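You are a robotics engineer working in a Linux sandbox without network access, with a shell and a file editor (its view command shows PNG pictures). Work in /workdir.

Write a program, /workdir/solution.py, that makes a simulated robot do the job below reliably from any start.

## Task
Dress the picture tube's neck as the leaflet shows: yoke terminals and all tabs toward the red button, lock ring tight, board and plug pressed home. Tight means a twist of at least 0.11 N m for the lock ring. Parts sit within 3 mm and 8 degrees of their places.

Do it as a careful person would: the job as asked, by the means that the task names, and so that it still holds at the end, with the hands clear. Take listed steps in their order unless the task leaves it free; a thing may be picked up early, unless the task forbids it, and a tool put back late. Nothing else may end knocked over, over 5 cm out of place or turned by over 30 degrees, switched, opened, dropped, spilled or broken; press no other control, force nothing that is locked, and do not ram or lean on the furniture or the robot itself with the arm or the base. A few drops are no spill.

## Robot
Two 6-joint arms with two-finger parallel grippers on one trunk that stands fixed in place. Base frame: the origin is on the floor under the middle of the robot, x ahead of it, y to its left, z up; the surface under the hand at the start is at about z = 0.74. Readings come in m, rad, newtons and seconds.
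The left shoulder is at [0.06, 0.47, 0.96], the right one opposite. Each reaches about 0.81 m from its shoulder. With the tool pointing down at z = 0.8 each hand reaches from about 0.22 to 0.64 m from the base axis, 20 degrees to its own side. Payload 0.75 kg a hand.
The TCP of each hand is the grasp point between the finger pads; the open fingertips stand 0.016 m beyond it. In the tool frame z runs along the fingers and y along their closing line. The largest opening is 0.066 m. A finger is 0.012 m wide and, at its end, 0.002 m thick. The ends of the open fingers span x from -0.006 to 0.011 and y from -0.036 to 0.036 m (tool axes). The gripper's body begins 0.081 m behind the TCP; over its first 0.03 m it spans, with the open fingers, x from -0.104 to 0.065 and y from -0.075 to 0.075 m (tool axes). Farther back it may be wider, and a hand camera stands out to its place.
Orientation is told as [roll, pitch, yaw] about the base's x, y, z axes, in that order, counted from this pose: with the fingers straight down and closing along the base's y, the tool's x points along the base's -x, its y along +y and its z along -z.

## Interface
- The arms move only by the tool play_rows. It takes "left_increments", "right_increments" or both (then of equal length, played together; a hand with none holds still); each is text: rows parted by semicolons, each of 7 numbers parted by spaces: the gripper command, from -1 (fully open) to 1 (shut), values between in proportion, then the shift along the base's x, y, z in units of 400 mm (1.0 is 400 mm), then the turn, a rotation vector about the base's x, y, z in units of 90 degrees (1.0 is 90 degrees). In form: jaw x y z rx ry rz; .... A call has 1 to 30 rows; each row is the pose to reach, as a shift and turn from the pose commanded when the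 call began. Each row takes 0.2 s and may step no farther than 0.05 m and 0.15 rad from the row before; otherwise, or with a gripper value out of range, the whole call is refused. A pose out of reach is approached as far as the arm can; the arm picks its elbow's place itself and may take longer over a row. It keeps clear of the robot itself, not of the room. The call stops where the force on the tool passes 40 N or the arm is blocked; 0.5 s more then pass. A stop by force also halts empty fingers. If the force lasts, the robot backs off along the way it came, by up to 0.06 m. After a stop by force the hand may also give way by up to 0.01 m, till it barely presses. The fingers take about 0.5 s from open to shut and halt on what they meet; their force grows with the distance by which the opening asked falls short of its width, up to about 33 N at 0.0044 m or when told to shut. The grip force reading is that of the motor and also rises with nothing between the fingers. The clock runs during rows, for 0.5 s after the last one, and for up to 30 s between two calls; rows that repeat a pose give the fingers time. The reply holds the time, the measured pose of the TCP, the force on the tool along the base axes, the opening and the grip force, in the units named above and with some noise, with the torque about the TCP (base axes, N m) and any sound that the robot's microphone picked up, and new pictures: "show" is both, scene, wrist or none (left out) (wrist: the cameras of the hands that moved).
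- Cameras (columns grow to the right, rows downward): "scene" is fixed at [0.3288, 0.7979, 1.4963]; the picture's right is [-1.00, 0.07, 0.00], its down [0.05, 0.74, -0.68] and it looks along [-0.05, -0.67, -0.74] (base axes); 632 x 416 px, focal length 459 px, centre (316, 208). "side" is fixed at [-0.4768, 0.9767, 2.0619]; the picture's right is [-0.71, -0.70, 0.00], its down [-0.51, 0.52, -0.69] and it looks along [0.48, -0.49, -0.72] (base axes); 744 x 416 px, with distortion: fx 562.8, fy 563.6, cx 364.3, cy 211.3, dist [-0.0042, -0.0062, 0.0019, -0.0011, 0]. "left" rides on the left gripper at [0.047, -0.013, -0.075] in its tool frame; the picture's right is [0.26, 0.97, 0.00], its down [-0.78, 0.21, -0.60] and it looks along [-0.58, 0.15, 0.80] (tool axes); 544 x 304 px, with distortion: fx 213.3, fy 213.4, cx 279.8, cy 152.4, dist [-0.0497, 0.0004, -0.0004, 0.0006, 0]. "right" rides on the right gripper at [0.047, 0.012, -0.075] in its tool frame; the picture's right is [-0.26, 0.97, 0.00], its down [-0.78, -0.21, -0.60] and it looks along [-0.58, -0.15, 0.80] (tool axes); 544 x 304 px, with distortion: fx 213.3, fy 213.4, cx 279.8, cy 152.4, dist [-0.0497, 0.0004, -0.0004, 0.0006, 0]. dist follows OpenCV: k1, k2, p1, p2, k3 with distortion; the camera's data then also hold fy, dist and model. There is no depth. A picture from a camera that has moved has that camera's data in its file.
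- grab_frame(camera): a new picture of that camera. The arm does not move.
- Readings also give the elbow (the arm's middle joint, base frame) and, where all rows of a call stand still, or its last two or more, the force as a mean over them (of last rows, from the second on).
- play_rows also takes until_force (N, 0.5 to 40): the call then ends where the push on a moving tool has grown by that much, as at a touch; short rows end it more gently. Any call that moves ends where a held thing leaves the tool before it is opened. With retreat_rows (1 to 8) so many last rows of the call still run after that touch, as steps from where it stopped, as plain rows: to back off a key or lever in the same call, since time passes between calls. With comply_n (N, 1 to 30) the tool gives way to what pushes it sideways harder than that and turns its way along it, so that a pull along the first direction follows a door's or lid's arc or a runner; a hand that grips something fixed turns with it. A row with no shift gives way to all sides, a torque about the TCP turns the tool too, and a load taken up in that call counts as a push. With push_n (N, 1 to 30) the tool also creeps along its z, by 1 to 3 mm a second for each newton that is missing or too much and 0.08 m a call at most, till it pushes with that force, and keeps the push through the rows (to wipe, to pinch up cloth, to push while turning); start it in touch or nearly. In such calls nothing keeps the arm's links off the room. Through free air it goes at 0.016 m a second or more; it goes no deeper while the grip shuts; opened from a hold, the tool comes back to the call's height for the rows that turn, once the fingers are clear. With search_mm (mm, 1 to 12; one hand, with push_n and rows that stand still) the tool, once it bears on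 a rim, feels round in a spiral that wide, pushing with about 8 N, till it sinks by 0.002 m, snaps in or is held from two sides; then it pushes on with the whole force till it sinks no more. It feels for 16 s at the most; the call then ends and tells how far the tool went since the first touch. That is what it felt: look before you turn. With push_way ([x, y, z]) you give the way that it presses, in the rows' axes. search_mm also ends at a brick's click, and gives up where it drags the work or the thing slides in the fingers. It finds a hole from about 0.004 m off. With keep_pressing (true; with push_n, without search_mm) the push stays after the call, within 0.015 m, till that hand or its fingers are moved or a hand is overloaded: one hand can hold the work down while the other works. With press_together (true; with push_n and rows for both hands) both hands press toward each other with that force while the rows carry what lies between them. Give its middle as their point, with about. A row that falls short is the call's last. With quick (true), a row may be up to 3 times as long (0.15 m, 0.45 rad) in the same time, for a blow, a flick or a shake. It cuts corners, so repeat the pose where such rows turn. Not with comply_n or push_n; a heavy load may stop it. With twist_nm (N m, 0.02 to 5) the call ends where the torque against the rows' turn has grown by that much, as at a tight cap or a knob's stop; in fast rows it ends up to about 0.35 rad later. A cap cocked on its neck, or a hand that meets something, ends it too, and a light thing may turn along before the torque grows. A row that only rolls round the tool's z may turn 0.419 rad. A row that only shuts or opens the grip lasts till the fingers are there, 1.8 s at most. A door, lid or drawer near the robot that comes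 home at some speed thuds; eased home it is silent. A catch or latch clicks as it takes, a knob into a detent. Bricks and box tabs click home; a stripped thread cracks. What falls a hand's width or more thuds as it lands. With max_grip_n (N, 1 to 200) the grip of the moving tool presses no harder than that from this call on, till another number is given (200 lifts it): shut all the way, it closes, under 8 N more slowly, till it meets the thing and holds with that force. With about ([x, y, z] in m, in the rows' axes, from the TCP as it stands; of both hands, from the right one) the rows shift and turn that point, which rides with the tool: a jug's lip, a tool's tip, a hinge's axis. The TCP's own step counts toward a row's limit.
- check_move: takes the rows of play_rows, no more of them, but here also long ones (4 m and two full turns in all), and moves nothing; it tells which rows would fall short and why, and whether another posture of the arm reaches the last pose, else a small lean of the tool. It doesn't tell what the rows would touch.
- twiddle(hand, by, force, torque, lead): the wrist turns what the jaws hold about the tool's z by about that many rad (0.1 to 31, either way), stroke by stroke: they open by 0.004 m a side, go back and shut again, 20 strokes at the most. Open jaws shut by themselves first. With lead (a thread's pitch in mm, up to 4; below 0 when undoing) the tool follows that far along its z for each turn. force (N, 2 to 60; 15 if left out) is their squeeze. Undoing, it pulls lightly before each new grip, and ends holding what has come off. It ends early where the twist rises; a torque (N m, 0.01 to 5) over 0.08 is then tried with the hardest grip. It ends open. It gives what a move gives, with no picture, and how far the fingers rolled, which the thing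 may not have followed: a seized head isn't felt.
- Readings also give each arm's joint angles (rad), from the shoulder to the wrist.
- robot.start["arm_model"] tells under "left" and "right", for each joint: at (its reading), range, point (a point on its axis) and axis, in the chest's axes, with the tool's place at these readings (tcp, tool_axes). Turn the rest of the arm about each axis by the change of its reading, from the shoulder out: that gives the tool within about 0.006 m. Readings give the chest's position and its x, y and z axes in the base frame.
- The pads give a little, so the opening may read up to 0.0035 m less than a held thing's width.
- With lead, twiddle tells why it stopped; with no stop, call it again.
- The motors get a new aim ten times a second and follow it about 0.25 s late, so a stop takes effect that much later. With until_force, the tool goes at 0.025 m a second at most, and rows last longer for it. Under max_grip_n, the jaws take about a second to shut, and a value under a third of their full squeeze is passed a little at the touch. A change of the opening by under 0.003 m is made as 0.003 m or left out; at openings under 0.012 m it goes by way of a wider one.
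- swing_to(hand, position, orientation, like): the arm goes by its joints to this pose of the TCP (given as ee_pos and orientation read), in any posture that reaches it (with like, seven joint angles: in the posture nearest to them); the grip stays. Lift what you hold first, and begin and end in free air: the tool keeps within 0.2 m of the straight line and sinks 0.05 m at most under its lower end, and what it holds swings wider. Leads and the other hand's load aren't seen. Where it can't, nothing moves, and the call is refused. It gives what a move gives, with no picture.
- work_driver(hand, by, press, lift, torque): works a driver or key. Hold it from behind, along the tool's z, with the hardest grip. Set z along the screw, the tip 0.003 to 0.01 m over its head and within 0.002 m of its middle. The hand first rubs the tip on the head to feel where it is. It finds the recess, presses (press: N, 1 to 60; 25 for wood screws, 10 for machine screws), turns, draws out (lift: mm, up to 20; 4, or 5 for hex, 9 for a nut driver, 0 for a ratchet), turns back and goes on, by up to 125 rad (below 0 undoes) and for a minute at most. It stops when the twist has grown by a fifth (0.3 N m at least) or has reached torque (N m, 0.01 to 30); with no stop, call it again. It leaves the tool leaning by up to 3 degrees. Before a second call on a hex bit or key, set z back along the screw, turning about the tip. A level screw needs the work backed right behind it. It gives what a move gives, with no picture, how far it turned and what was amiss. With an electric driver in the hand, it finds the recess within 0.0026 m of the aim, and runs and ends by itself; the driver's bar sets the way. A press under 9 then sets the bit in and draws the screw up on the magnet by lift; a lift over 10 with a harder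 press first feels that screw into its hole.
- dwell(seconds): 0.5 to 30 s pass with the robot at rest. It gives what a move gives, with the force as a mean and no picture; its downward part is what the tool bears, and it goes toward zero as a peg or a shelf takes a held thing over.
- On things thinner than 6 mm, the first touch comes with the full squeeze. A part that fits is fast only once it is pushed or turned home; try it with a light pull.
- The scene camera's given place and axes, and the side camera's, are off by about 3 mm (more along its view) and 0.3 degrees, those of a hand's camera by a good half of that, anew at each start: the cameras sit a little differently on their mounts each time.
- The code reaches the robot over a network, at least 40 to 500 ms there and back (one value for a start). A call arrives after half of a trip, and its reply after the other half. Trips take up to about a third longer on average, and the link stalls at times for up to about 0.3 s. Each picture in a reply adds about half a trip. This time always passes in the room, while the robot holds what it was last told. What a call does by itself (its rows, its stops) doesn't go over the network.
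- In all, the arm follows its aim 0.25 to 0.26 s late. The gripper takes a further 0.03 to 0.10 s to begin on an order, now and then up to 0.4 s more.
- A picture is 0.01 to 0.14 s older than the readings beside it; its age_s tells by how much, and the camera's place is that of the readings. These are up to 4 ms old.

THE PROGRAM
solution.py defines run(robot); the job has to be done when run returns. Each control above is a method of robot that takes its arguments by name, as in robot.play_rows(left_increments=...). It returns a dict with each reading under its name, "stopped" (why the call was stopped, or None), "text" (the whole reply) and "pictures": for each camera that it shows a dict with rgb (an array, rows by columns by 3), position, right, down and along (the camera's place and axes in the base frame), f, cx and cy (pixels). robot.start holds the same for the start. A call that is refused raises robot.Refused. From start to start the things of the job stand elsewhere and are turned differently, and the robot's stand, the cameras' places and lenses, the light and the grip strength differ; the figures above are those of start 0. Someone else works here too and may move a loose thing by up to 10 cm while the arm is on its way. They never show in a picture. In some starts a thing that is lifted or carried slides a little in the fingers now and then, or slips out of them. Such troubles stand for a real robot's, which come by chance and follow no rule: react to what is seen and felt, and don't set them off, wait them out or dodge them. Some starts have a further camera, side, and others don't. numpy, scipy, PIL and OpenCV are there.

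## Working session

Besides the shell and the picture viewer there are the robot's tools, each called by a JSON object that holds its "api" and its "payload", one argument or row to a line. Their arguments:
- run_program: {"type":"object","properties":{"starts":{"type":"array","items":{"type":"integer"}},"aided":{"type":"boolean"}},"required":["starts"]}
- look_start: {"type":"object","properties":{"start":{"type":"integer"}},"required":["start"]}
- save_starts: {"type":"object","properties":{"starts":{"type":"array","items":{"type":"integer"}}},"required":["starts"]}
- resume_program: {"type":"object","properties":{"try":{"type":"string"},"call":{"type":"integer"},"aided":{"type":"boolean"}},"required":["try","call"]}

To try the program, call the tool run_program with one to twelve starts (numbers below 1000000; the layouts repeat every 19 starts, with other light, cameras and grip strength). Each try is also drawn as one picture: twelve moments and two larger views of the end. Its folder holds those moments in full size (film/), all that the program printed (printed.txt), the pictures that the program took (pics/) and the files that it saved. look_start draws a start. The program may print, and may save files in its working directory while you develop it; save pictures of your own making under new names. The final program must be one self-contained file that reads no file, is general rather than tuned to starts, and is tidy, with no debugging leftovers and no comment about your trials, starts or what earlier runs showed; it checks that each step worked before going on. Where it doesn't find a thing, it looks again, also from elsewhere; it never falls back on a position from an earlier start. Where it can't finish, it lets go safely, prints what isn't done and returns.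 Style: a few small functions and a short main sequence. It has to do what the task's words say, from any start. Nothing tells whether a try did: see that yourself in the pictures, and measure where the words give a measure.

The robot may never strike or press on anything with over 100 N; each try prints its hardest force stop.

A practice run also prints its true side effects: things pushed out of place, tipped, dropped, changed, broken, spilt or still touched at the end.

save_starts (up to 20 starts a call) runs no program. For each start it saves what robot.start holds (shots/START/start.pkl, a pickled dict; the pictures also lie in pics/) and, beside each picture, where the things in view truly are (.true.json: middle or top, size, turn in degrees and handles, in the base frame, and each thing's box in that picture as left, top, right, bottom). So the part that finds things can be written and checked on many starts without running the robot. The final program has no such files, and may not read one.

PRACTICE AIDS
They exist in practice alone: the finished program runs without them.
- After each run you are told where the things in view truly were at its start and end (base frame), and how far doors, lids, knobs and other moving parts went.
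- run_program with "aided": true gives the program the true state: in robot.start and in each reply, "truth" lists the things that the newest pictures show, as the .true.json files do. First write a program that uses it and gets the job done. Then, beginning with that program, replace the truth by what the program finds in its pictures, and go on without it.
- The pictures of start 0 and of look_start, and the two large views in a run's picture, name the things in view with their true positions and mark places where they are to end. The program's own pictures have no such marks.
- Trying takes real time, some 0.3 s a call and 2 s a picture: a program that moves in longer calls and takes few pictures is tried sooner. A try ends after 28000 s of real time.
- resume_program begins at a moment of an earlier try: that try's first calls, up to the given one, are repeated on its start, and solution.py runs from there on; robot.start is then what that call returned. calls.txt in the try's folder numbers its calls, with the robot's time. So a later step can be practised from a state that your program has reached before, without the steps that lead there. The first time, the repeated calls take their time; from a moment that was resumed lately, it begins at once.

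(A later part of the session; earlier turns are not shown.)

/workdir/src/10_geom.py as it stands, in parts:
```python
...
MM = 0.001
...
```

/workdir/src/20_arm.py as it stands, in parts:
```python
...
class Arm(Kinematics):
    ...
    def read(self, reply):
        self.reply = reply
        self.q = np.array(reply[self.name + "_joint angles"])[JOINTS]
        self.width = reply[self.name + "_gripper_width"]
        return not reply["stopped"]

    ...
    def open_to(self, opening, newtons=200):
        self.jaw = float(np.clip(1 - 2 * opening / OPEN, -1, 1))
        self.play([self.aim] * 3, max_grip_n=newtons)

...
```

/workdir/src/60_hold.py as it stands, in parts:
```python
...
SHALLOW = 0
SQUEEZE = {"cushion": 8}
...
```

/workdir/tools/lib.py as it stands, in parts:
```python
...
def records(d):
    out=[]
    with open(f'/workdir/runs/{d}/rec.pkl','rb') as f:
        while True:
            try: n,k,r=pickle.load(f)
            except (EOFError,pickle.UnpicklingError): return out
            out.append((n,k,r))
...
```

```bash
cd /workdir; cat src/55_ways.py src/60_hold.py src/65_seat.py dev/rec.py dev/r1.py tools/lib.py tools/build.sh tools/p1.py
```

```text
# ---------------------------------------------------------------- ways through the room

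PARK = np.array([-0.1, -0.39, 1.8, 0, 1.73, 0])
# Where the left hand goes to see the table from a safe height: x, y, yaw and lean. The right hand mirrors it.
STATIONS = [(0.32, 0.42, 0, -20), (0.40, 0.40, -70, -15), (0.30, 0.30, 40, -15), (0.36, 0.24, -30, -25),
            (0.42, 0.28, -120, -5), (0.33, 0.14, -60, 0), (0.29, 0.15, 10, -10), (0.28, 0.05, -10, 0)]


def clearance(bench, arm, q, opening, without=None):
    """The least room that the arm, its fingers and what they hold have at any of these joint readings."""
    tool, (elbow, wrist, _) = arm.tool_at(q), arm.links(q)
    tips = apply(tool, fingers(opening).points)
    groups = [(apply(tool, HAND.points), 5 * MM), (np.linspace(elbow, wrist, 8), 45 * MM), (tips, 0)]
    if arm.held and arm.held != without:
        groups.append((apply(tool @ arm.grip, SHAPES[arm.held].points), 0))
    points = np.concatenate([group.reshape(-1, 3) for group, _ in groups])
    margins = np.concatenate([np.full(group.size // 3, margin) for group, margin in groups])
    floor = points[:, 2] - LEVELS.min()
    if bench.tube:
        floor = np.minimum(floor, JOB_BOARD.distance(frame(spot(bench.tube.pose)), points))
    least = (floor - margins + 3 * MM * (margins == 0)).min()
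    for shape, pose in bench.standing(without):
        near = length(points - spot(pose)) < shape.size + 0.08
        if near.any():
            least = min(least, (shape.distance(pose, points[near]) - margins[near]).min())
    return least


def stretch(arm, a, b):
    """Joint readings, close together, from a to b."""
    return np.linspace(a, b, 3 + int(abs(b - a) @ [0.6, 0.6, 0.5, 0.2, 0.2, 0.12] / 0.025))


def route(bench, arm, goal):
    """Joint readings by way of which the arm gets to its goal with room to spare, or None."""
    def detours(q):
        return [q - np.array([0, rise, 0, 0, 0, 0]) for rise in (0, 0.15, 0.3, 0.5)] + [np.r_[q[0], PARK[1:3], q[3:]]]

    @functools.cache
    def clear(a, b):
        path = stretch(arm, np.array(a), np.array(b))
        ends = min(clearance(bench, arm, path[[0, -1]], arm.width) - 4 * MM, 22 * MM)
        return clearance(bench, arm, path[1:-1], arm.width) > ends and ends > floor

    floor = min(clearance(bench, arm, np.array([arm.q, goal]), arm.width) - 5 * MM, 18 * MM)
    routes = [np.array([arm.q, a, b, goal]) for a in detours(arm.q) for b in detours(goal)]
    for stops in sorted(routes, key=lambda stops: abs(np.diff(stops, axis=0)).sum()):
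        if arm.room(stops[1:]).min() > -0.02 and all(clear(tuple(a), tuple(b)) for a, b in itertools.pairwise(stops)):
            return stops[1:]
    return None


def swing_along(arm, goal):
    """Swing to the goal, in shorter parts where the tool would stray far from the straight line."""
    if abs(goal - arm.q).max() < 0.03:
        return
    path = spot(arm.forward(stretch(arm, arm.q, goal)))
    straight = np.linspace(path[0], path[-1], len(path))
    if length(path - straight).max() > 0.13 or path[:, 2].min() < straight[:, 2].min() - 0.025:
        swing_along(arm, (arm.q + goal) / 2)
        swing_along(arm, goal)
    elif not arm.swing(goal):
        raise Trouble(f"the {arm.name} arm was stopped: {arm.reply['stopped']}")


def travel(bench, arm, goal):
    """Take an arm to these joint readings, with the other one out of the way."""
    for other in bench.arms:
        if other is not arm and abs(other.q - PARK).max() > 0.1 and goal is not PARK:
            travel(bench, other, PARK)
    stops = route(bench, arm, goal)
    if stops is None:
        raise Trouble(f"the {arm.name} arm finds no free way")
    for stop in stops:
        swing_along(arm, stop)


def awkwardness(arm, q):
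    """A cost for joint readings: high near the limits and near a straight wrist, endless past them."""
    room, bend = arm.room(q), abs(q[..., 4])
    return np.where((room > 0.03) & (bend > 0.15), ramp(room, 0.2, 0) ** 2 + ramp(bend, 0.45, 0.15) ** 2, np.inf)


def cheapest(costs, good, tries=400):
    """Index of the lowest cost that passes a test, or None."""
    for flat in np.argsort(costs, axis=None)[:tries]:
        index = np.unravel_index(flat, costs.shape)
        if np.isfinite(costs[index]) and good(index):
            return index
    return None


def inspect(bench, arm, point, distance, toward, slope=45 * DEG):
    """Look at a point from a distance, as nearly as can be from the side given by a heading and at a slope."""
    yaws, leans = np.meshgrid(np.arange(0, 360, 15) * DEG, np.arange(-36, 50, 12) * DEG)
    sight = unit(np.array([-0.27, 0, 1]))
    axes = hand_axes(yaws, leans)
    poses = frame(point - axes @ (spot(arm.eye) + distance * sight), axes)
    q = arm.joints_for(poses)
    wanted = -turn(Z, toward) @ turn(Y, np.pi / 2 - slope) @ Z
    costs = 3 * angle_between(axes @ sight, wanted) ** 2 + awkwardness(arm, q)
    best = cheapest(costs, lambda i: clearance(bench, arm, q[i], arm.width) > 18 * MM)
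    if best is not None:
        travel(bench, arm, q[best])
        return bench.observe(arm.look())
    return None


def survey(bench):
    """Look over the whole table, first with the fixed camera and then with each hand's."""
    for arm in bench.arms:
        travel(bench, arm, PARK)
    bench.observe(View(bench.robot.grab_frame(camera="scene")["pictures"]["scene"]))
    views = []
    for arm in bench.arms:
        for x, y, yaw, lean in STATIONS:
            pose = frame((x, -arm.side * y, 0.99), hand_axes(-arm.side * yaw * DEG, lean * DEG))
            swing_along(arm, arm.joints_for(pose))
            views.append(bench.observe(arm.look()))
        swing_along(arm, PARK)
    bench.review(views)
    if bench.missing():
        for view in views:
            bench.discover(view)
        bench.review(views)
    if not bench.tube:
        raise Trouble("the picture tube is not to be seen")
    bench.stack.append(bench.loose.pop(bench.loose.index(bench.tube)))
    bench.fixtures += [(REST, upright(spot(mark.pose), heading(bench.tube.pose)))
                       for mark in bench.loose if mark.name in ON_RESTS]


# ---------------------------------------------------------------- taking hold of things

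@dataclass
class Grasp:
    """A tool pose in a part's frame, the part's width between the fingers, and how much it is disliked."""
    tool: np.ndarray
    width: float
    cost: float

    @property
    def opening(self):
        return min(self.width + 14 * MM, OPEN)


def pinch(yaw, lean, lowest):
    """The tool pose that pinches round a part's axis, with the lowest corner of the fingertips at a height."""
    axes = hand_axes(yaw, lean)
    corner = FINGERTIP + 5 * MM * X * np.sign(lean)
    contact = FINGERTIP + 5 * MM * X * np.clip(lean / (40 * DEG), -1, 1) - max(SHALLOW, 0) * Z
    origin = -axes @ contact
    origin[2] = lowest - (axes @ corner)[2]
    return frame(origin, axes)


SHALLOW = 0
SQUEEZE = {"cushion": 8}
LEANS = np.arange(-48, 49, 8) * DEG
YAWS = np.arange(0, 360, 15) * DEG


def grasps(name, on_rest):
    """All the ways to hold a part."""
    def cost(lean):
        return (lean / (45 * DEG) - 0.2) ** 2

    if name == "plug":
        return [Grasp(frame(8 * MM * Z, hand_axes(yaw, lean)) @ frame(-FINGERTIP + depth * Z), 20 * MM, 0.2 - 40 * depth)
                for yaw in (0, np.pi) for lean in np.arange(-120, 121, 7.5) * DEG for depth in (2 * MM, 4.5 * MM)]
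    if name == "board":
        return [Grasp(pinch(yaw * DEG, lean, 16 * MM), width * MM, cost(lean))
                for yaw, width in ((0, 20), (90, 12), (180, 20), (270, 12)) for lean in LEANS]
    if name == "yoke":
        return [Grasp(frame(74 * MM * Z, hand_axes(yaw, lean)) @ frame(-FINGERTIP + 8 * MM * Z), 30 * MM, cost(lean))
                for yaw in YAWS for lean in LEANS]
    lowest = -2 * MM if on_rest else 3 * MM if name == "lock ring" else -0.5 * MM
    return [Grasp(pinch(yaw, lean, lowest), 2 * SHAPES[name].solids[0].radius, cost(lean))
            for yaw in YAWS for lean in LEANS if SHAPES[name].period == ROUND or abs(np.sin(yaw)) < 0.88]


def ways(arm, tools, rise=None):
    """Costs and joint readings for coming to tool poses: straight down from rise above, or else along the fingers."""
    back = -45 * MM * tools[..., :3, 2] if rise is None else rise * Z
    inner = arm.joints_for(tools)
    q = np.stack([arm.joints_for(shifted(tools, back * share), inner[..., 3]) for share in (1, 0.5)] + [inner], -2)
    steady = abs(np.diff(q, axis=-2)).max((-1, -2)) < 0.6
    return np.where(steady, awkwardness(arm, q).max(-1), np.inf), q


def passable(bench, arm, q, grasp, without=None):
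    """Whether the fingers get in and out along a way, and can close at its end."""
    return clearance(bench, arm, q, grasp.opening, without) > 1.5 * MM and \
        clearance(bench, arm, q[-1], (grasp.width + grasp.opening) / 2, without) > 1.5 * MM


def spins(name, seat):
    """The poses that are as good as a seat, given the part's symmetry."""
    return seat @ upright(0 * Z, np.arange(0, 2 * np.pi - 1e-6, SHAPES[name].period or 15 * DEG))


def neck_rise(bench, name, seat):
    """How far above its seat a part is clear of all that stands on the tube."""
    top = max(mark.pose[2, 3] + mark.shape.height for mark in bench.stack)
    return top + 12 * MM - seat[2, 3] - SHAPES[name].points[:, 2].min()


def seating_costs(bench, arm, name, seat, options):
    """For each grasp, the cost of bringing the part down onto its seat."""
    tools = spins(name, seat)[:, None] @ np.array([grasp.tool for grasp in options])
    costs, q = ways(arm, shifted(tools, 3 * MM * Z), neck_rise(bench, name, seat))
    known = {}

    def free(spin, i):
        key = (q[spin, i, -1] / 0.01).round().tobytes()
        if key not in known:
            known[key] = clearance(bench, arm, q[spin, i], options[i].width + 8 * MM) > 0
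        return known[key]

    best = [cheapest(costs[:, i], lambda spin: free(*spin, i)) for i in range(len(options))]
    return np.array([np.inf if spin is None else costs[spin[0], i] for i, spin in enumerate(best)])


def best_grasp(bench, mark, poses, options, extra, arms):
    """The cheapest way to take a part lying at one of these poses: its cost, arm, pose, grasp and joint readings."""
    tools = poses[:, None] @ np.array([grasp.tool for grasp in options])
    costs, q = map(np.array, zip(*(ways(arm, tools) for arm in arms)))
    costs = costs + extra + [grasp.cost for grasp in options]
    best = cheapest(costs, lambda i: passable(bench, arms[i[0]], q[i], options[i[2]], mark))
    return best and (costs[best], arms[best[0]], poses[best[1]], options[best[2]], q[best])


def feel_grip(bench, arm):
    """Look how the part sits in the fingers now."""
    view, name = arm.look(), arm.held
    guess = inverse(arm.eye) @ arm.grip
    pivot = inverse(arm.grip) @ frame(FINGERTIP - 4 * MM * Z)
    others = bench.scenery(view)[:-1]
    sighting = fit(view, SHAPES[name], guess, [2 * MM, MM, 2 * MM, 2 * DEG, 6 * DEG, 4 * DEG], pivot, others, (9, 5, 3, 2))
    print("   grip", sighting and (round(sighting.share, 2), offset(guess @ pivot, sighting.pose @ pivot) * [1e3, 1e3, 1e3, 57, 57, 57]), arm.width)  # dev
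    if not sighting or sighting.share < 0.4:
        raise Trouble(f"the {name} is not seen in the fingers")
    arm.grip = arm.eye @ sighting.pose
    bench.observe(view)
    return view.pose @ sighting.pose


def take(bench, arm, mark, grasp, q):
    """Pick a part up, after two close looks at it."""
    arm.open_to(grasp.opening)
    travel(bench, arm, q[0])
    first = mark.pose
    mark.spread = LOOSE
    for back in (20 * MM, 0):
        count = len(mark.sightings)
        bench.observe(arm.look())
        if mark not in bench.loose or len(mark.sightings) == count:
            raise Trouble(f"the {mark.name} is not where it was")
        print("   mark", offset(first, mark.pose) * [1e3, 1e3, 1e3, 57, 57, 57], mark.spread is FLAT, mark.sightings[-1].share)  # dev
        arm.settle(mark.pose @ grasp.tool @ frame(-back * Z))
    arm.grip = inverse(arm.pose) @ mark.pose
    arm.open_to(0, SQUEEZE.get(mark.name, 200))
    print("   width", arm.width, grasp.width, arm.reply[arm.name + "_gripper_force"])  # dev
    if not -8 * MM < arm.width - grasp.width < 4 * MM:
        arm.open_to(grasp.opening)
        arm.go(arm.pose @ frame(-45 * MM * Z))
        raise Trouble(f"the fingers did not close on the {mark.name}")
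    bench.loose.remove(mark)
    arm.held, arm.grip = mark.name, shifted(arm.grip, -arm.grip[1, 3] * Y * (mark.name != "yoke"))
    arm.go(shifted(arm.pose @ frame(-30 * MM * Z), 15 * MM * Z), 5 * MM)
    feel_grip(bench, arm)


# ---------------------------------------------------------------- putting things on the neck

SEATED = np.array([0.5 * MM, 0.5 * MM, 5 * MM, 4 * DEG, 4 * DEG, 0.5])


def seat_for(bench, name):
    """Where the next part belongs: on the neck's axis, turned like the tube, on top of those before it."""
    heights = {"board": 174 * MM, "plug": 199 * MM}
    below = sum(34 * MM if mark.name == "yoke" else mark.shape.height for mark in bench.stack[1:])
    return bench.tube.pose @ frame(heights.get(name, 68 * MM + below) * Z)


def line_up(bench, arm, target):
    """Bring the held part to a pose that is worked out anew after each look."""
    for attempt in range(4):
        arm.settle(target() @ inverse(arm.grip), 0.6 * MM)
        miss = offset(target(), feel_grip(bench, arm))
        print("   miss", miss * [1e3, 1e3, 1e3, 57, 57, 57])  # dev
        if length(miss[:2]) < (0.6 + 0.2 * attempt) * MM and abs(miss[2]) < 1.5 * MM and length(miss[3:]) < 2 * DEG:
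            return


def thread_on(bench, arm):
    """Lower the held ring or yoke over the neck and let go of it on its seat."""
    name = arm.held
    seat = seat_for(bench, name)
    rise = neck_rise(bench, name, seat)
    costs, q = ways(arm, spins(name, seat) @ inverse(arm.grip), rise)
    best = cheapest(costs, lambda i: clearance(bench, arm, q[i][:2], arm.width, name) > 0 and
                    clearance(bench, arm, arm.joints_for(shifted(arm.tool_at(q[i][2]), 4 * MM * Z), q[i][2, 3]), arm.width + 8 * MM, name) > 0)
    if best is None:
        raise Trouble(f"the {name} cannot be brought to its seat as it is held")
    spin = inverse(seat) @ spins(name, seat)[best]
    travel(bench, arm, q[best][0])
    feel_grip(bench, arm)

    def above(height):
        return shifted(seat_for(bench, name) @ spin, height * Z)

    line_up(bench, arm, lambda: above(rise - 6 * MM))
    if name not in ("cushion", "yoke"):
        mouth = bench.stack[2].pose[2, 3] + SHAPES["yoke"].height - seat[2, 3]
        line_up(bench, arm, lambda: above(mouth + 3 * MM))
        arm.go(above(mouth - 7 * MM) @ inverse(arm.grip), 2 * MM)
        print("   in", offset(above(mouth - 7 * MM), feel_grip(bench, arm)) * [1e3, 1e3, 1e3, 57, 57, 57], arm.reply[arm.name + "_force"])  # dev
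    tips = apply(inverse(arm.grip), fingers(arm.width).points)[:, 2].min()
    end = above(max(MM - tips, 0.5 * MM))
    arm.go(end @ inverse(arm.grip), 4 * MM)
    print("   down", offset(end, feel_grip(bench, arm)) * [1e3, 1e3, 1e3, 57, 57, 57], tips, arm.reply[arm.name + "_force"])  # dev
    arm.open_to(min(arm.width + 10 * MM, OPEN))
    arm.held = None
    mark = bench.add(bench.stack, name, above(0), SEATED)
    arm.go(shifted(arm.pose, (rise - 3 * MM) * Z))
    for side in (0.6,):
        inspect(bench, arm, spot(mark.pose), 0.17, heading(seat) + arm.side * side)
    print("   seated", offset(above(0), mark.pose) * [1e3, 1e3, 1e3, 57, 57, 57], [s.share for s in mark.sightings])  # dev


def fit_part(bench, name):
    seat = seat_for(bench, name)
    plans = []
    for mark in (mark for mark in bench.loose if mark.name == name):
        options = grasps(name, mark.pose[2, 3] > MAT + 4 * MM)
        extra = np.array([seating_costs(bench, arm, name, seat, options) for arm in bench.arms])[:, None]
        plan = best_grasp(bench, mark, mark.pose[None], options, extra, bench.arms)
        plans += [(*plan, mark)] if plan else []
    cost, arm, _, grasp, q, mark = min(plans, key=lambda plan: plan[0])
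    print(name, arm.name, "cost", cost, "lean", 180 - slant(grasp.tool) / DEG, grasp.tool[2, 0] < 0, q[-1], time.process_time(), arm.reply["clock"])  # dev
    take(bench, arm, mark, grasp, q)
    thread_on(bench, arm)

import pickle,time,os,sys
np.set_printoptions(precision=2,suppress=True,linewidth=200)
class Recorder:
    def __init__(s,robot):
        s.robot=robot; s.start=robot.start; s.Refused=robot.Refused; s.f=open('rec.pkl','wb'); s.n=-1; s.truth={}; s.keep('start',{},robot.start)
    def keep(s,name,k,r):
        s.n+=1; s.last=r
        if not isinstance(r,Exception):
            r=dict(r); r['pictures']={c:{**p,'rgb':cv2.imencode('.png',p['rgb'])[1]} for c,p in r.get('pictures',{}).items()}
        pickle.dump((name,k,r if isinstance(r,dict) else str(r)),s.f); s.f.flush()
    def __getattr__(s,name):
        def call(**k):
            try: r=getattr(s.robot,name)(**k)
            except s.Refused as e: s.keep(name,k,e); print('REFUSED',name,e); raise
            s.keep(name,k,r)
            if r.get('stopped'): print(f'  [{s.n}] STOP',name,r['stopped'])
            for l in r['text'].split('\n'):
                if not l.startswith(('left_','right_','clock','chest')) and l.strip() and name!='grab_frame' and l not in str(r.get('stopped')): print(f'  [{s.n}] text:',l[:300])
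            return r
        return call

def run(robot):
    robot=Recorder(robot); bench=Bench(robot); survey(bench)
    print('survey',time.process_time(),bench.missing(),spot(bench.tube.pose)*1e3)
    for arm in bench.arms:
        for side,slope in((.2,30),(1.2,55),(2,35)):
            inspect(bench,arm,spot(bench.tube.pose)+.13*Z,.2,np.pi+arm.side*side,slope*DEG)
        print(arm.errors*1e3)
    for name in ORDER[:10]: fit_part(bench,name)
import sys,pickle,json,glob,time,os
os.environ['OMP_NUM_THREADS']=os.environ['OPENBLAS_NUM_THREADS']='1'
for _f in sorted(glob.glob('/workdir/src/*.py')): exec(compile(open(_f).read(),_f,'exec'))
from PIL import Image
cv2.setNumThreads(1)
np.set_printoptions(precision=2,suppress=True,linewidth=220)
def truth(s):
    d={}
    for f in glob.glob(f'/workdir/shots/{s%19}/pics/*.true.json'):
        for t in json.load(open(f))['things']: d[t['name'],tuple(t['centre'])]=t
    return list(d.values())
RINGS={(-.09,.16):'cushion',(-.09,.24):'red ring',(-.09,.315):'blue ring',(-.005,.315):'spacer',(-.09,-.16):'spacer',(-.09,-.235):'blue ring',(-.09,-.31):'yellow ring',(-.005,-.235):'yellow ring',(-.005,-.31):'red ring'}
def true_poses(s):
    T=truth(s); g=lambda n:[t for t in T if t['name']==n][0]
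    tb=np.array(g('picture tube')['centre']); out=[('tube',upright([*tb[:2],MAT],np.pi))]
    for k,n in RINGS.items(): out.append((n,upright([*(tb[:2]+k),.756],0 if k in((-.09,.24),(-.09,-.31)) else np.pi)))
    for n,m in(('lock ring','lock ring'),('board','neck board'),('yoke','deflection yoke')):
        t=g(m); P=upright([*t['centre'][:2],MAT],(t['yaw']-90)*DEG)
        out.append((n,P@frame([-.0025,0,0]) if n=='yoke' else P))
    return out
def overlay(view,items,size=300,zoom=None):
    """items: (shape, pose in camera, others); crop round the first"""
    c=view.project(apply(items[0][1],items[0][0].points)); lo,hi=c.min(0),c.max(0); mid=(lo+hi)/2; half=zoom or max((hi-lo).max()*.62,14); k=size/2/half
    M=np.array([[-k,0,size/2+k*mid[0]],[0,-k,size/2+k*mid[1]]])
    im=(255*np.clip(view.image[...,:3]/235,0,1)**.75)*(0.55+.45*view.image[...,3:])+(1-view.image[...,3:])*[0,0,40]
    im=cv2.warpAffine(im.astype(np.uint8),M,(size,size),flags=cv2.INTER_CUBIC)
    for shape,pose,others in items:
        pts,slack,px,n,a,b=expected_edges(view,shape,pose,others)
        if len(pts)==0: continue
        sh,ok=find_edges(view,px,n,a,b,2)
        for p,q,o in zip(px,px+n*sh[:,None],ok):
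            cv2.circle(im,tuple((M@[*p,1]*4).astype(int)),4,(0,255,255) if o else (255,0,255),-1,cv2.LINE_AA,2)
            if o: cv2.line(im,tuple((M@[*p,1]*4).astype(int)),tuple((M@[*q,1]*4).astype(int)),(255,255,0),1,cv2.LINE_AA,2)
    return im
def label(im,text):
    for i,t in enumerate(text.split('\n')): cv2.putText(im,t,(2,12+13*i),0,.42,(0,255,0),1,cv2.LINE_AA)
    return im
def sheet(ims,cols=5,name='/workdir/v/a.png'):
    ims=list(ims)+[ims[0]*0]*(-len(ims)%cols)
    Image.fromarray(np.vstack([np.hstack(ims[i:i+cols]) for i in range(0,len(ims),cols)])).save(name)
def records(d):
    out=[]
    with open(f'/workdir/runs/{d}/rec.pkl','rb') as f:
        while True:
            try: n,k,r=pickle.load(f)
            except (EOFError,pickle.UnpicklingError): return out
            out.append((n,k,r))
def decoded(r): return {**r,'pictures':{c:{**p,'rgb':cv2.imdecode(p['rgb'],1)} for c,p in r['pictures'].items()}}
class Replay:
    class Refused(Exception): pass
    class End(Exception): pass
    def __init__(s,d): s.R=records(d); s.start=decoded(s.R[0][2]); s.n=0
    def __getattr__(s,name):
        def call(**k):
            s.n+=1
            if s.n>=len(s.R) or s.R[s.n][0]!=name: raise s.End(f'call {s.n} {name}')
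            if isinstance(s.R[s.n][2],str): raise s.Refused(s.R[s.n][2])
            return decoded(s.R[s.n][2])
        return call
def compare(bench,s):
    TP=true_poses(s); t=[x for x in truth(s) if 'plug' in x['name']][0]; TP.append(('plug',upright(t['centre'],t['yaw']*DEG)))
    shift=spot(bench.tube.pose)-spot(TP[0][1]) if bench.tube else 0*Z; print(' tube shift',shift*1e3,'missing',bench.missing()); 
    T=bench.tube.pose@inverse(TP[0][1]) if bench.tube else np.eye(4)
    for m in bench.loose+bench.stack:
        P=min([T@P for n,P in TP if n==m.name],key=lambda P:length(spot(P)-spot(m.pose)))
        if m.name=='plug': o=np.r_[(spot(m.pose@frame(4*MM*Z))-spot(P))*1e3,slant(m.pose)/DEG-t['tilt'],m.pose[2,1]/DEG,wrap(np.arctan2(m.pose[1,1],m.pose[0,1])-t['yaw']*DEG,np.pi)/DEG]
        else: o=offset(P,m.pose)*[1e3,1e3,1e3,57,57,57]; o[5]=wrap(o[5],m.shape.period*57.3) if m.shape.period else 0
        if length(o[:3])>1.5 or length(o[3:])>3 or len(m.sightings)<2 or os.environ.get('ALL'): print(f'   {m.name:12s} n={len(m.sightings)}',o.round(1),'flat' if m.spread is FLAT else 'loose')
#!/bin/bash
# build.sh [extra files]: solution.py = src/*.py + extras
cd /workdir; cat src/*.py "$@" > solution.py; python3 -m py_compile solution.py && wc -l solution.py
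from t4 import *
for s in map(int,sys.argv[1:]):
    b,V=load(s); b.stack.append(b.loose.pop(0)); b.fixtures+=[(REST,upright(spot(m.pose),np.pi)) for m in b.loose if m.name in ON_RESTS]
    print('start',s,spot(b.tube.pose))
    for name in ORDER[:-1]:
        t0=time.time(); seat=seat_for(b,name); plans=[]
        for mark in [m for m in b.loose if m.name==name]:
            options=grasps(name,mark.pose[2,3]>MAT+4*MM)
            extra=np.array([seating_costs(b,arm,name,seat,options) for arm in b.arms])[:,None]
            plan=best_grasp(b,mark,mark.pose[None],options,extra,b.arms); plans+=[(*plan,mark)] if plan else []
        if plans:
            cost,arm,_,g,q,mark=min(plans,key=lambda p:p[0]); print(f'  {name:12s}{arm.name:6s}{cost:.2f} lean {(180-slant(g.tool)/DEG)*np.sign(-g.tool[2,0]):.0f}',spot(mark.pose)[:2],q[-1],f'{time.time()-t0:.1f}s')
        else: print('  ',name,'no plan',np.isfinite(extra).sum((1,2)),time.time()-t0)
        b.loose.remove(mark); b.add(b.stack,name,seat,SEATED)
```

View /workdir/start0/pics/000_scene.png

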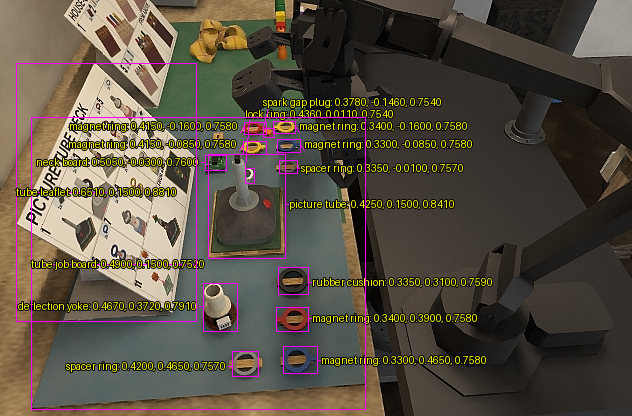

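```bash
cd /workdir; tools/build.sh dev/rec.py dev/r1.py
```

```text
1273 solution.py
```

{"api": "run_program", "payload": {
  "starts": [0,4]
}}

```text
start 0: the program crashed; ended at 116 s after 71 calls; force stops 0; side effects: none; picture: runs/012_start0/film.png
truly, at the start (base frame, m): rubber cushion middle [0.335, 0.31, 0.759], turned -90.0 degrees; deflection yoke middle [0.467, 0.372, 0.791], turned -158.0 degrees; magnet ring middle [0.415, -0.16, 0.758], turned -90.0 degrees; magnet ring middle [0.34, 0.39, 0.758], turned 90.0 degrees; spacer ring middle [0.42, 0.465, 0.757], turned -90.0 degrees; magnet ring middle [0.33, -0.085, 0.758], turned -90.0 degrees; magnet ring middle [0.33, 0.465, 0.758], turned -90.0 degrees; spacer ring middle [0.335, -0.01, 0.757], turned -90.0 degrees; magnet ring middle [0.34, -0.16, 0.758], turned 90.0 degrees; magnet ring middle [0.415, -0.085, 0.758], turned -90.0 degrees; lock ring middle [0.436, 0.011, 0.754], turned -136.0 degrees; neck board middle [0.505, -0.03, 0.76], turned -90.0 degrees; spark gap plug middle [0.378, -0.146, 0.754], turned 138.0 degrees; picture tube middle [0.425, 0.15, 0.841], turned -90.0 degrees; tube job board middle [0.49, 0.15, 0.752], turned -90.0 degrees; tube leaflet middle [0.651, 0.15, 0.881], turned -90.0 degrees
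truly, at the end (base frame, m): rubber cushion middle [0.335, 0.31, 0.759], turned -91.0 degrees; deflection yoke middle [0.467, 0.372, 0.791], turned -158.0 degrees; magnet ring middle [0.415, -0.16, 0.758], turned -90.0 degrees; magnet ring middle [0.34, 0.39, 0.758], turned 90.0 degrees; spacer ring middle [0.42, 0.465, 0.757], turned -90.0 degrees; magnet ring middle [0.33, -0.085, 0.758], turned -90.0 degrees; magnet ring middle [0.33, 0.465, 0.758], turned -90.0 degrees; spacer ring middle [0.335, -0.01, 0.757], turned -90.0 degrees; magnet ring middle [0.34, -0.16, 0.758], turned 90.0 degrees; magnet ring middle [0.415, -0.085, 0.758], turned -90.0 degrees; lock ring middle [0.436, 0.011, 0.754], turned -136.0 degrees; neck board middle [0.505, -0.03, 0.76], turned -90.0 degrees; spark gap plug middle [0.378, -0.146, 0.754], turned 138.0 degrees; picture tube middle [0.425, 0.15, 0.841], turned -90.0 degrees; tube job board middle [0.49, 0.15, 0.752], turned -90.0 degrees; pocket torch middle [0.335, -0.535, 0.787], turned -86.0 degrees
survey 13.490261141 ['board'] [429.59 147.73 748.11]
   found board 0.5 [507.99 -30.28 748.  ] -5.471897248293369e-16
[-2.23 -7.36 -1.93 23.83  3.64 38.88 -3.01 -1.45 -1.21  4.13  0.13 -4.58  0.08  0.73  0.59  0.97 -0.8  -0.68]
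   lost plug 0.53 (np.float64(0.015256841583517682), np.float64(2.792526803189829))
   found plug 0.58 [ 381.16 -151.66  754.  ] 80.01259932209658
[  2.36  -3.37  -2.77 -14.69 -27.21 -44.35   0.67  -0.24   1.23  -5.81  -0.17  -2.31   0.25   0.66  -1.18  -2.     1.3    0.61]
cushion left cost 0.4745679012345679 lean 40.00000000007162 True [ 0.94  0.39  2.47 -1.53  0.66  2.64] 16.659528474 71.2
  [55] text: left joints allow a turn about the tool's z of: [2.967, -2.967]
   mark [ 0.04  0.19 -0.43  0.14  0.2   0.25] True 0.6804123711340206
  [60] text: left joints allow a turn about the tool's z of: [2.618, -0.524]
  [61] text: left joints allow a turn about the tool's z of: [2.618, -0.524]
  [62] text: left joints allow a turn about the tool's z of: [2.618, -0.524]
  [63] text: left joints allow a turn about the tool's z of: [2.618, -0.524]
   mark [-0.01  0.06  0.03 -0.02  0.04 -1.54] True 0.6493506493506493
  [65] text: left joints allow a turn about the tool's z of: [2.793, -0.349]
  [66] text: left joints allow a turn about the tool's z of: [2.793, -0.349]
  [67] text: left joints allow a turn about the tool's z of: [2.793, -0.349]
  [68] text: left joints allow a turn about the tool's z of: [2.793, -0.349]
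  [69] text: left joints allow a turn about the tool's z of: [2.793, -0.349]
   width 0.036 0.0554 6.5
  [70] text: left joints allow a turn about the tool's z of: [2.793, -0.349]
  [71] text: left joints allow a turn about the tool's z of: [2.269, -0.524]
Traceback (most recent call last):
  File "solution.py", line 1273, in run
    for name in ORDER[:10]: fit_part(bench,name)
                            ~~~~~~~~^^^^^^^^^^^^
  File "solution.py", line 1242, in fit_part
    take(bench, arm, mark, grasp, q)
    ~~~~^^^^^^^^^^^^^^^^^^^^^^^^^^^^
  File "solution.py", line 1167, in take
    raise Trouble(f"the fingers did not close on the {mark.name}")
<run_path>.Trouble: the fingers did not close on the cushion

start 4: the program crashed; ended at 88 s after 64 calls; force stops 0; side effects: none; picture: runs/012_start4/film.png
truly, at the start (base frame, m): rubber cushion middle [0.285, 0.36, 0.759], turned -90.0 degrees; deflection yoke middle [0.426, 0.416, 0.791], turned 31.0 degrees; magnet ring middle [0.365, -0.11, 0.758], turned -90.0 degrees; magnet ring middle [0.29, 0.44, 0.758], turned 90.0 degrees; spacer ring middle [0.37, 0.515, 0.757], turned -90.0 degrees; magnet ring middle [0.28, -0.035, 0.758], turned -90.0 degrees; magnet ring middle [0.28, 0.515, 0.758], turned -90.0 degrees; spacer ring middle [0.285, 0.04, 0.757], turned -90.0 degrees; magnet ring middle [0.29, -0.11, 0.758], turned 90.0 degrees; magnet ring middle [0.365, -0.035, 0.758], turned -90.0 degrees; lock ring middle [0.37, 0.04, 0.754], turned -90.0 degrees; neck board middle [0.437, 0.005, 0.76], turned 132.0 degrees; spark gap plug middle [0.38, -0.143, 0.754], turned -82.0 degrees; picture tube middle [0.375, 0.2, 0.841], turned -90.0 degrees; tube job board middle [0.44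, 0.2, 0.752], turned -90.0 degrees; tube leaflet middle [0.601, 0.2, 0.881], turned -90.0 degrees
truly, at the end (base frame, m): rubber cushion middle [0.283, 0.358, 0.759], turned -84.0 degrees; deflection yoke middle [0.426, 0.416, 0.791], turned 31.0 degrees; magnet ring middle [0.365, -0.11, 0.758], turned -90.0 degrees; magnet ring middle [0.29, 0.44, 0.758], turned 90.0 degrees; spacer ring middle [0.37, 0.515, 0.757], turned -90.0 degrees; magnet ring middle [0.28, -0.035, 0.758], turned -90.0 degrees; magnet ring middle [0.28, 0.515, 0.758], turned -90.0 degrees; spacer ring middle [0.285, 0.04, 0.757], turned -90.0 degrees; magnet ring middle [0.29, -0.11, 0.758], turned 90.0 degrees; magnet ring middle [0.365, -0.035, 0.758], turned -90.0 degrees; lock ring middle [0.37, 0.04, 0.754], turned -90.0 degrees; neck board middle [0.437, 0.005, 0.76], turned 132.0 degrees; spark gap plug middle [0.38, -0.143, 0.754], turned -82.0 degrees; picture tube middle [0.375, 0.2, 0.841], turned -90.0 degrees; tube job board middle [0.44, 0.2, 0.752], turned -90.0 degrees; pocket torch middle [0.285, -0.485, 0.787], turned -86.0 degrees
   lost plug 0.52 (np.float64(0.0102413663330198), np.float64(1.3962634015939788))
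survey 11.81251532 [] [373.32 199.27 748.03]
[ -4.61 -15.51  -4.55  31.92  31.01  37.85  -3.13   2.83  -2.46   2.39   1.45  -9.69   0.8    0.84   2.86  -2.26   1.05   0.33]
[-3.76 -7.23  3.45 14.38 -8.69 40.88  0.74  0.12  4.1  -1.95  0.55 -5.91 -0.2   2.1  -1.56 -1.85  0.87  0.98]
cushion left cost 0.4745679012345679 lean 40.00000000007162 True [ 0.08  0.48  2.22  0.53  1.03 -2.8 ] 14.243761669 60.6
  [53] text: left joints allow a turn about the tool's z of: [2.967, -2.967]
   mark [-0.33  0.33 -1.11  0.05  0.3  -3.8 ] True 0.655
  [58] text: left joints allow a turn about the tool's z of: [0.175, -5.76]
   mark [-0.49  0.33 -0.03  0.05 -0.05 -6.03] True 0.6286919831223629
  [60] text: left joints allow a turn about the tool's z of: [0.175, -5.76]
  [61] text: left joints allow a turn about the tool's z of: [0.175, -5.76]
  [62] text: left joints allow a turn about the tool's z of: [0.175, -5.76]
   width 0.0409 0.0554 0.8
  [63] text: left joints allow a turn about the tool's z of: [0.175, -5.76]
  [64] text: left joints allow a turn about the tool's z of: [0.175, -5.76]
Traceback (most recent call last):
  File "solution.py", line 1273, in run
    for name in ORDER[:10]: fit_part(bench,name)
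                            ~~~~~~~~^^^^^^^^^^^^
  File "solution.py", line 1242, in fit_part
    take(bench, arm, mark, grasp, q)
    ~~~~^^^^^^^^^^^^^^^^^^^^^^^^^^^^
  File "solution.py", line 1167, in take
    raise Trouble(f"the fingers did not close on the {mark.name}")
<run_path>.Trouble: the fingers did not close on the cushion
```

```bash
cd /workdir; ls runs/012_start0/pics | tail -5; ls runs/012_start0/film;  ls runs/012_start4/pics | tail -3; python3 tools/mont.py 2 1.6 r $(ls runs/012_start0/pics/*.png | tail -2) $(ls runs/012_start4/pics/*.png | tail -2); cat tools/mont.py
```

```text
067_right.png
073_left.json
073_left.png
080_left.json
080_left.png
00_0s.png
01_6s.png
02_19s.png
03_25s.png
04_37s.png
05_49s.png
06_62s.png
07_75s.png
08_89s.png
09_94s.png
10_105s.png
11_116s.png
069_left.png
072_left.json
072_left.png
import sys
from PIL import Image, ImageDraw
# mont.py cols scale [r] files...
a=sys.argv[1:]; cols=int(a[0]); s=float(a[1]); a=a[2:]
rot=a[0]=='r'
if rot:a=a[1:]
crop=None
if ',' in a[0]: crop=tuple(map(int,a[0].split(','))); a=a[1:]
ims=[]
for f in a:
    im=Image.open(f).convert('RGB')
    if crop: im=im.crop(crop)
    if rot: im=im.rotate(180)
    im=im.resize((int(im.width*s),int(im.height*s)),Image.BICUBIC)
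    ImageDraw.Draw(im).text((3,3),f.split('/')[-1][:-4],fill=(0,255,255))
    ims.append(im)
w=max(i.width for i in ims);h=max(i.height for i in ims)
W=Image.new('RGB',(w*cols,h*((len(ims)+cols-1)//cols)))
for k,i in enumerate(ims): W.paste(i,(w*(k%cols),h*(k//cols)))
W.save('/workdir/v/a.png')
```

View /workdir/v/a.png

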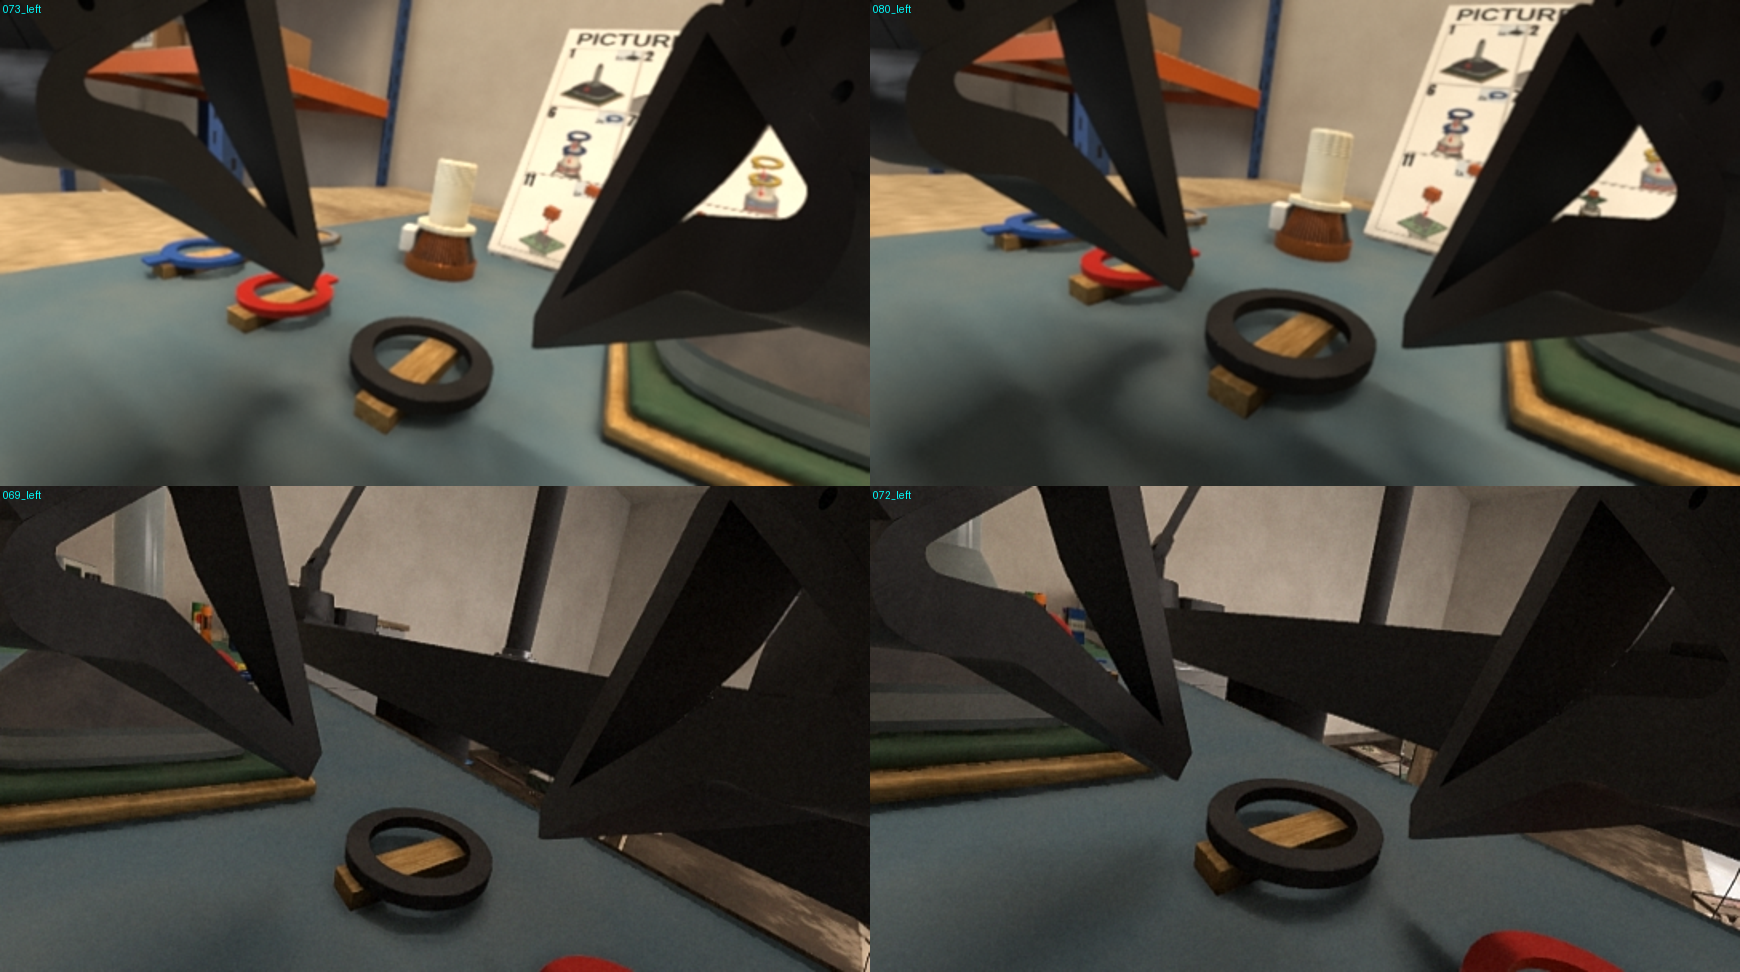

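```bash
cd /workdir; cat runs/012_start0/calls.txt | tail -20; python3 - <<'E'
import sys; sys.path.insert(0,'tools')
from lib import *
for d in ('012_start0','012_start4'):
    R=records(d)
    for i,(n,k,r) in list(enumerate(R))[-12:]:
        print(i,n,{a:b for a,b in k.items() if 'incr' not in a}, str(k.get('left_increments',''))[:10], r['left_gripper_width'] if 'left_gripper_width' in r else None, r.get('left_gripper_force'), r.get('left_force'), r.get('left_ee_pos'), r['clock'])
    print(R[-2][2]['text'])
E
```

```text
52 79.0 s grab_frame
53 83.5 s swing_to
54 83.8 s grab_frame
55 86.6 s play_rows
56 88.9 s swing_to
57 90.8 s swing_to
58 93.9 s swing_to
59 94.1 s grab_frame
60 96.4 s play_rows
61 98.0 s play_rows
62 99.6 s play_rows
63 101.2 s play_rows
64 101.5 s grab_frame
65 103.6 s play_rows
66 105.2 s play_rows
67 106.7 s play_rows
68 108.5 s play_rows
69 112.0 s play_rows
70 113.6 s play_rows
71 116.0 s play_rows
60 play_rows {} -1.000000  0.066 0.2 [0.2, 1.9, -2.9] [0.318, 0.3039, 0.7872] 96.4
61 play_rows {} -1.000000  0.066 0.0 [1.2, -1.8, -1.2] [0.3205, 0.2999, 0.7885] 98.0
62 play_rows {} -1.000000  0.066 0.1 [1.4, -0.1, -1.2] [0.3201, 0.3006, 0.7883] 99.6
63 play_rows {} -1.000000  0.066 0.0 [1.1, -1.9, -1.2] [0.3192, 0.3013, 0.7879] 101.2Traceback (most recent call last):
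  File "<stdin>", line 6, in <module>
KeyError: 'clock'
```

View /workdir/runs/012_start0/film.png

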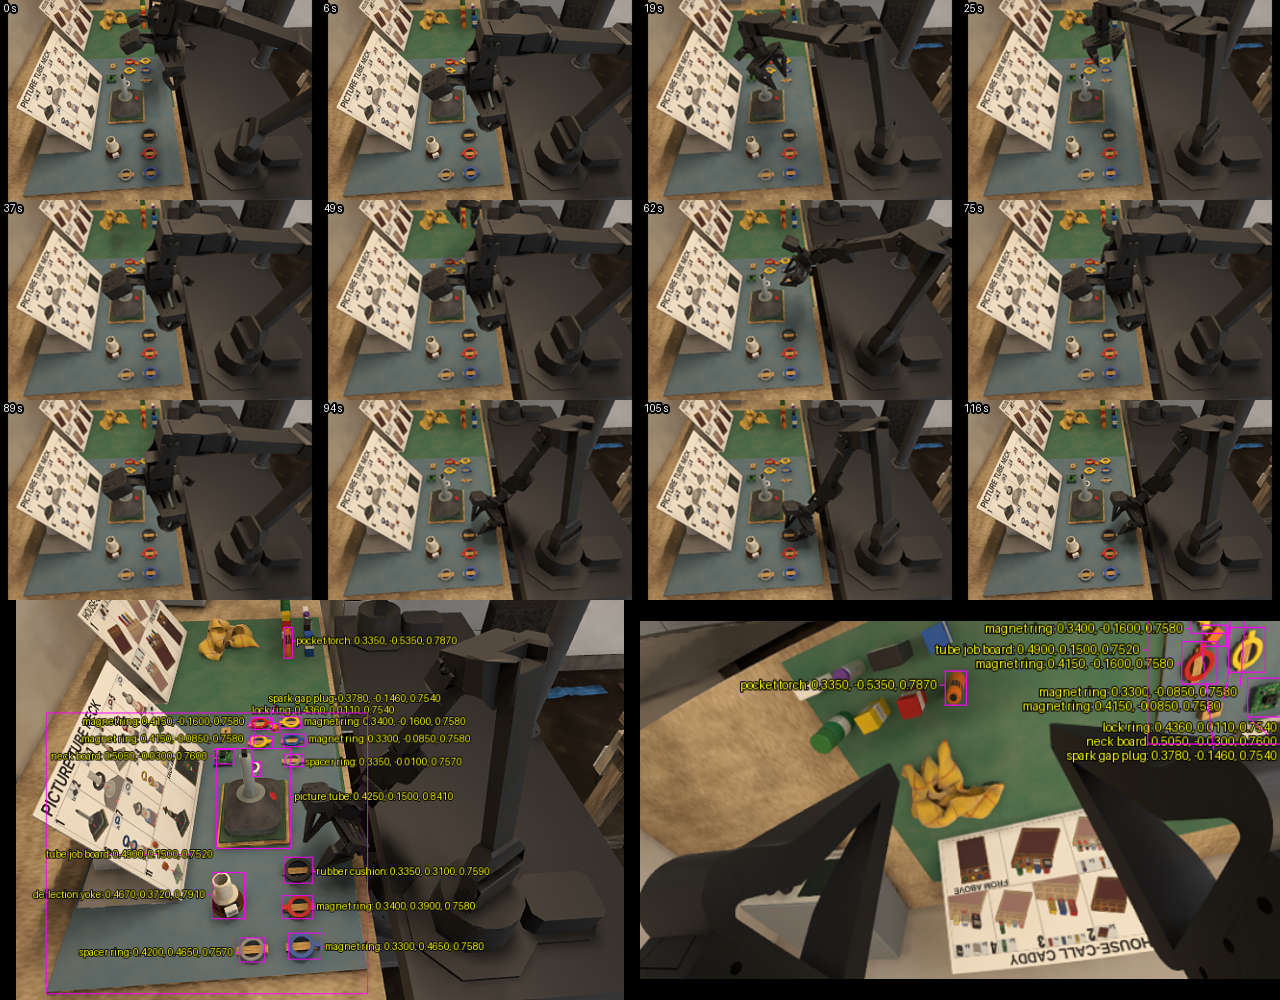

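```bash
cd /workdir; python3 - <<'E'
import re
p='src/60_hold.py'; s=open(p).read()
s=s.replace(" - max(SHALLOW, 0) * Z","").replace("SHALLOW = 0\n","").replace('SQUEEZE = {"cushion": 8}\n','')
s=s.replace("arm.open_to(0, SQUEEZE.get(mark.name, 200))",'arm.open_to(grasp.width - 7 * MM if mark.name == "cushion" else 0)')
s=s.replace("if not -8 * MM < arm.width","if not -9 * MM < arm.width")
open(p,'w').write(s)
p='dev/rec.py'; s=open(p).read()
s=s.replace("'left_','right_',","'left_','right_','left joints allow','right joints allow',")
open(p,'w').write(s)
E
tools/build.sh dev/rec.py dev/r1.py
```

```text
1271 solution.py
```

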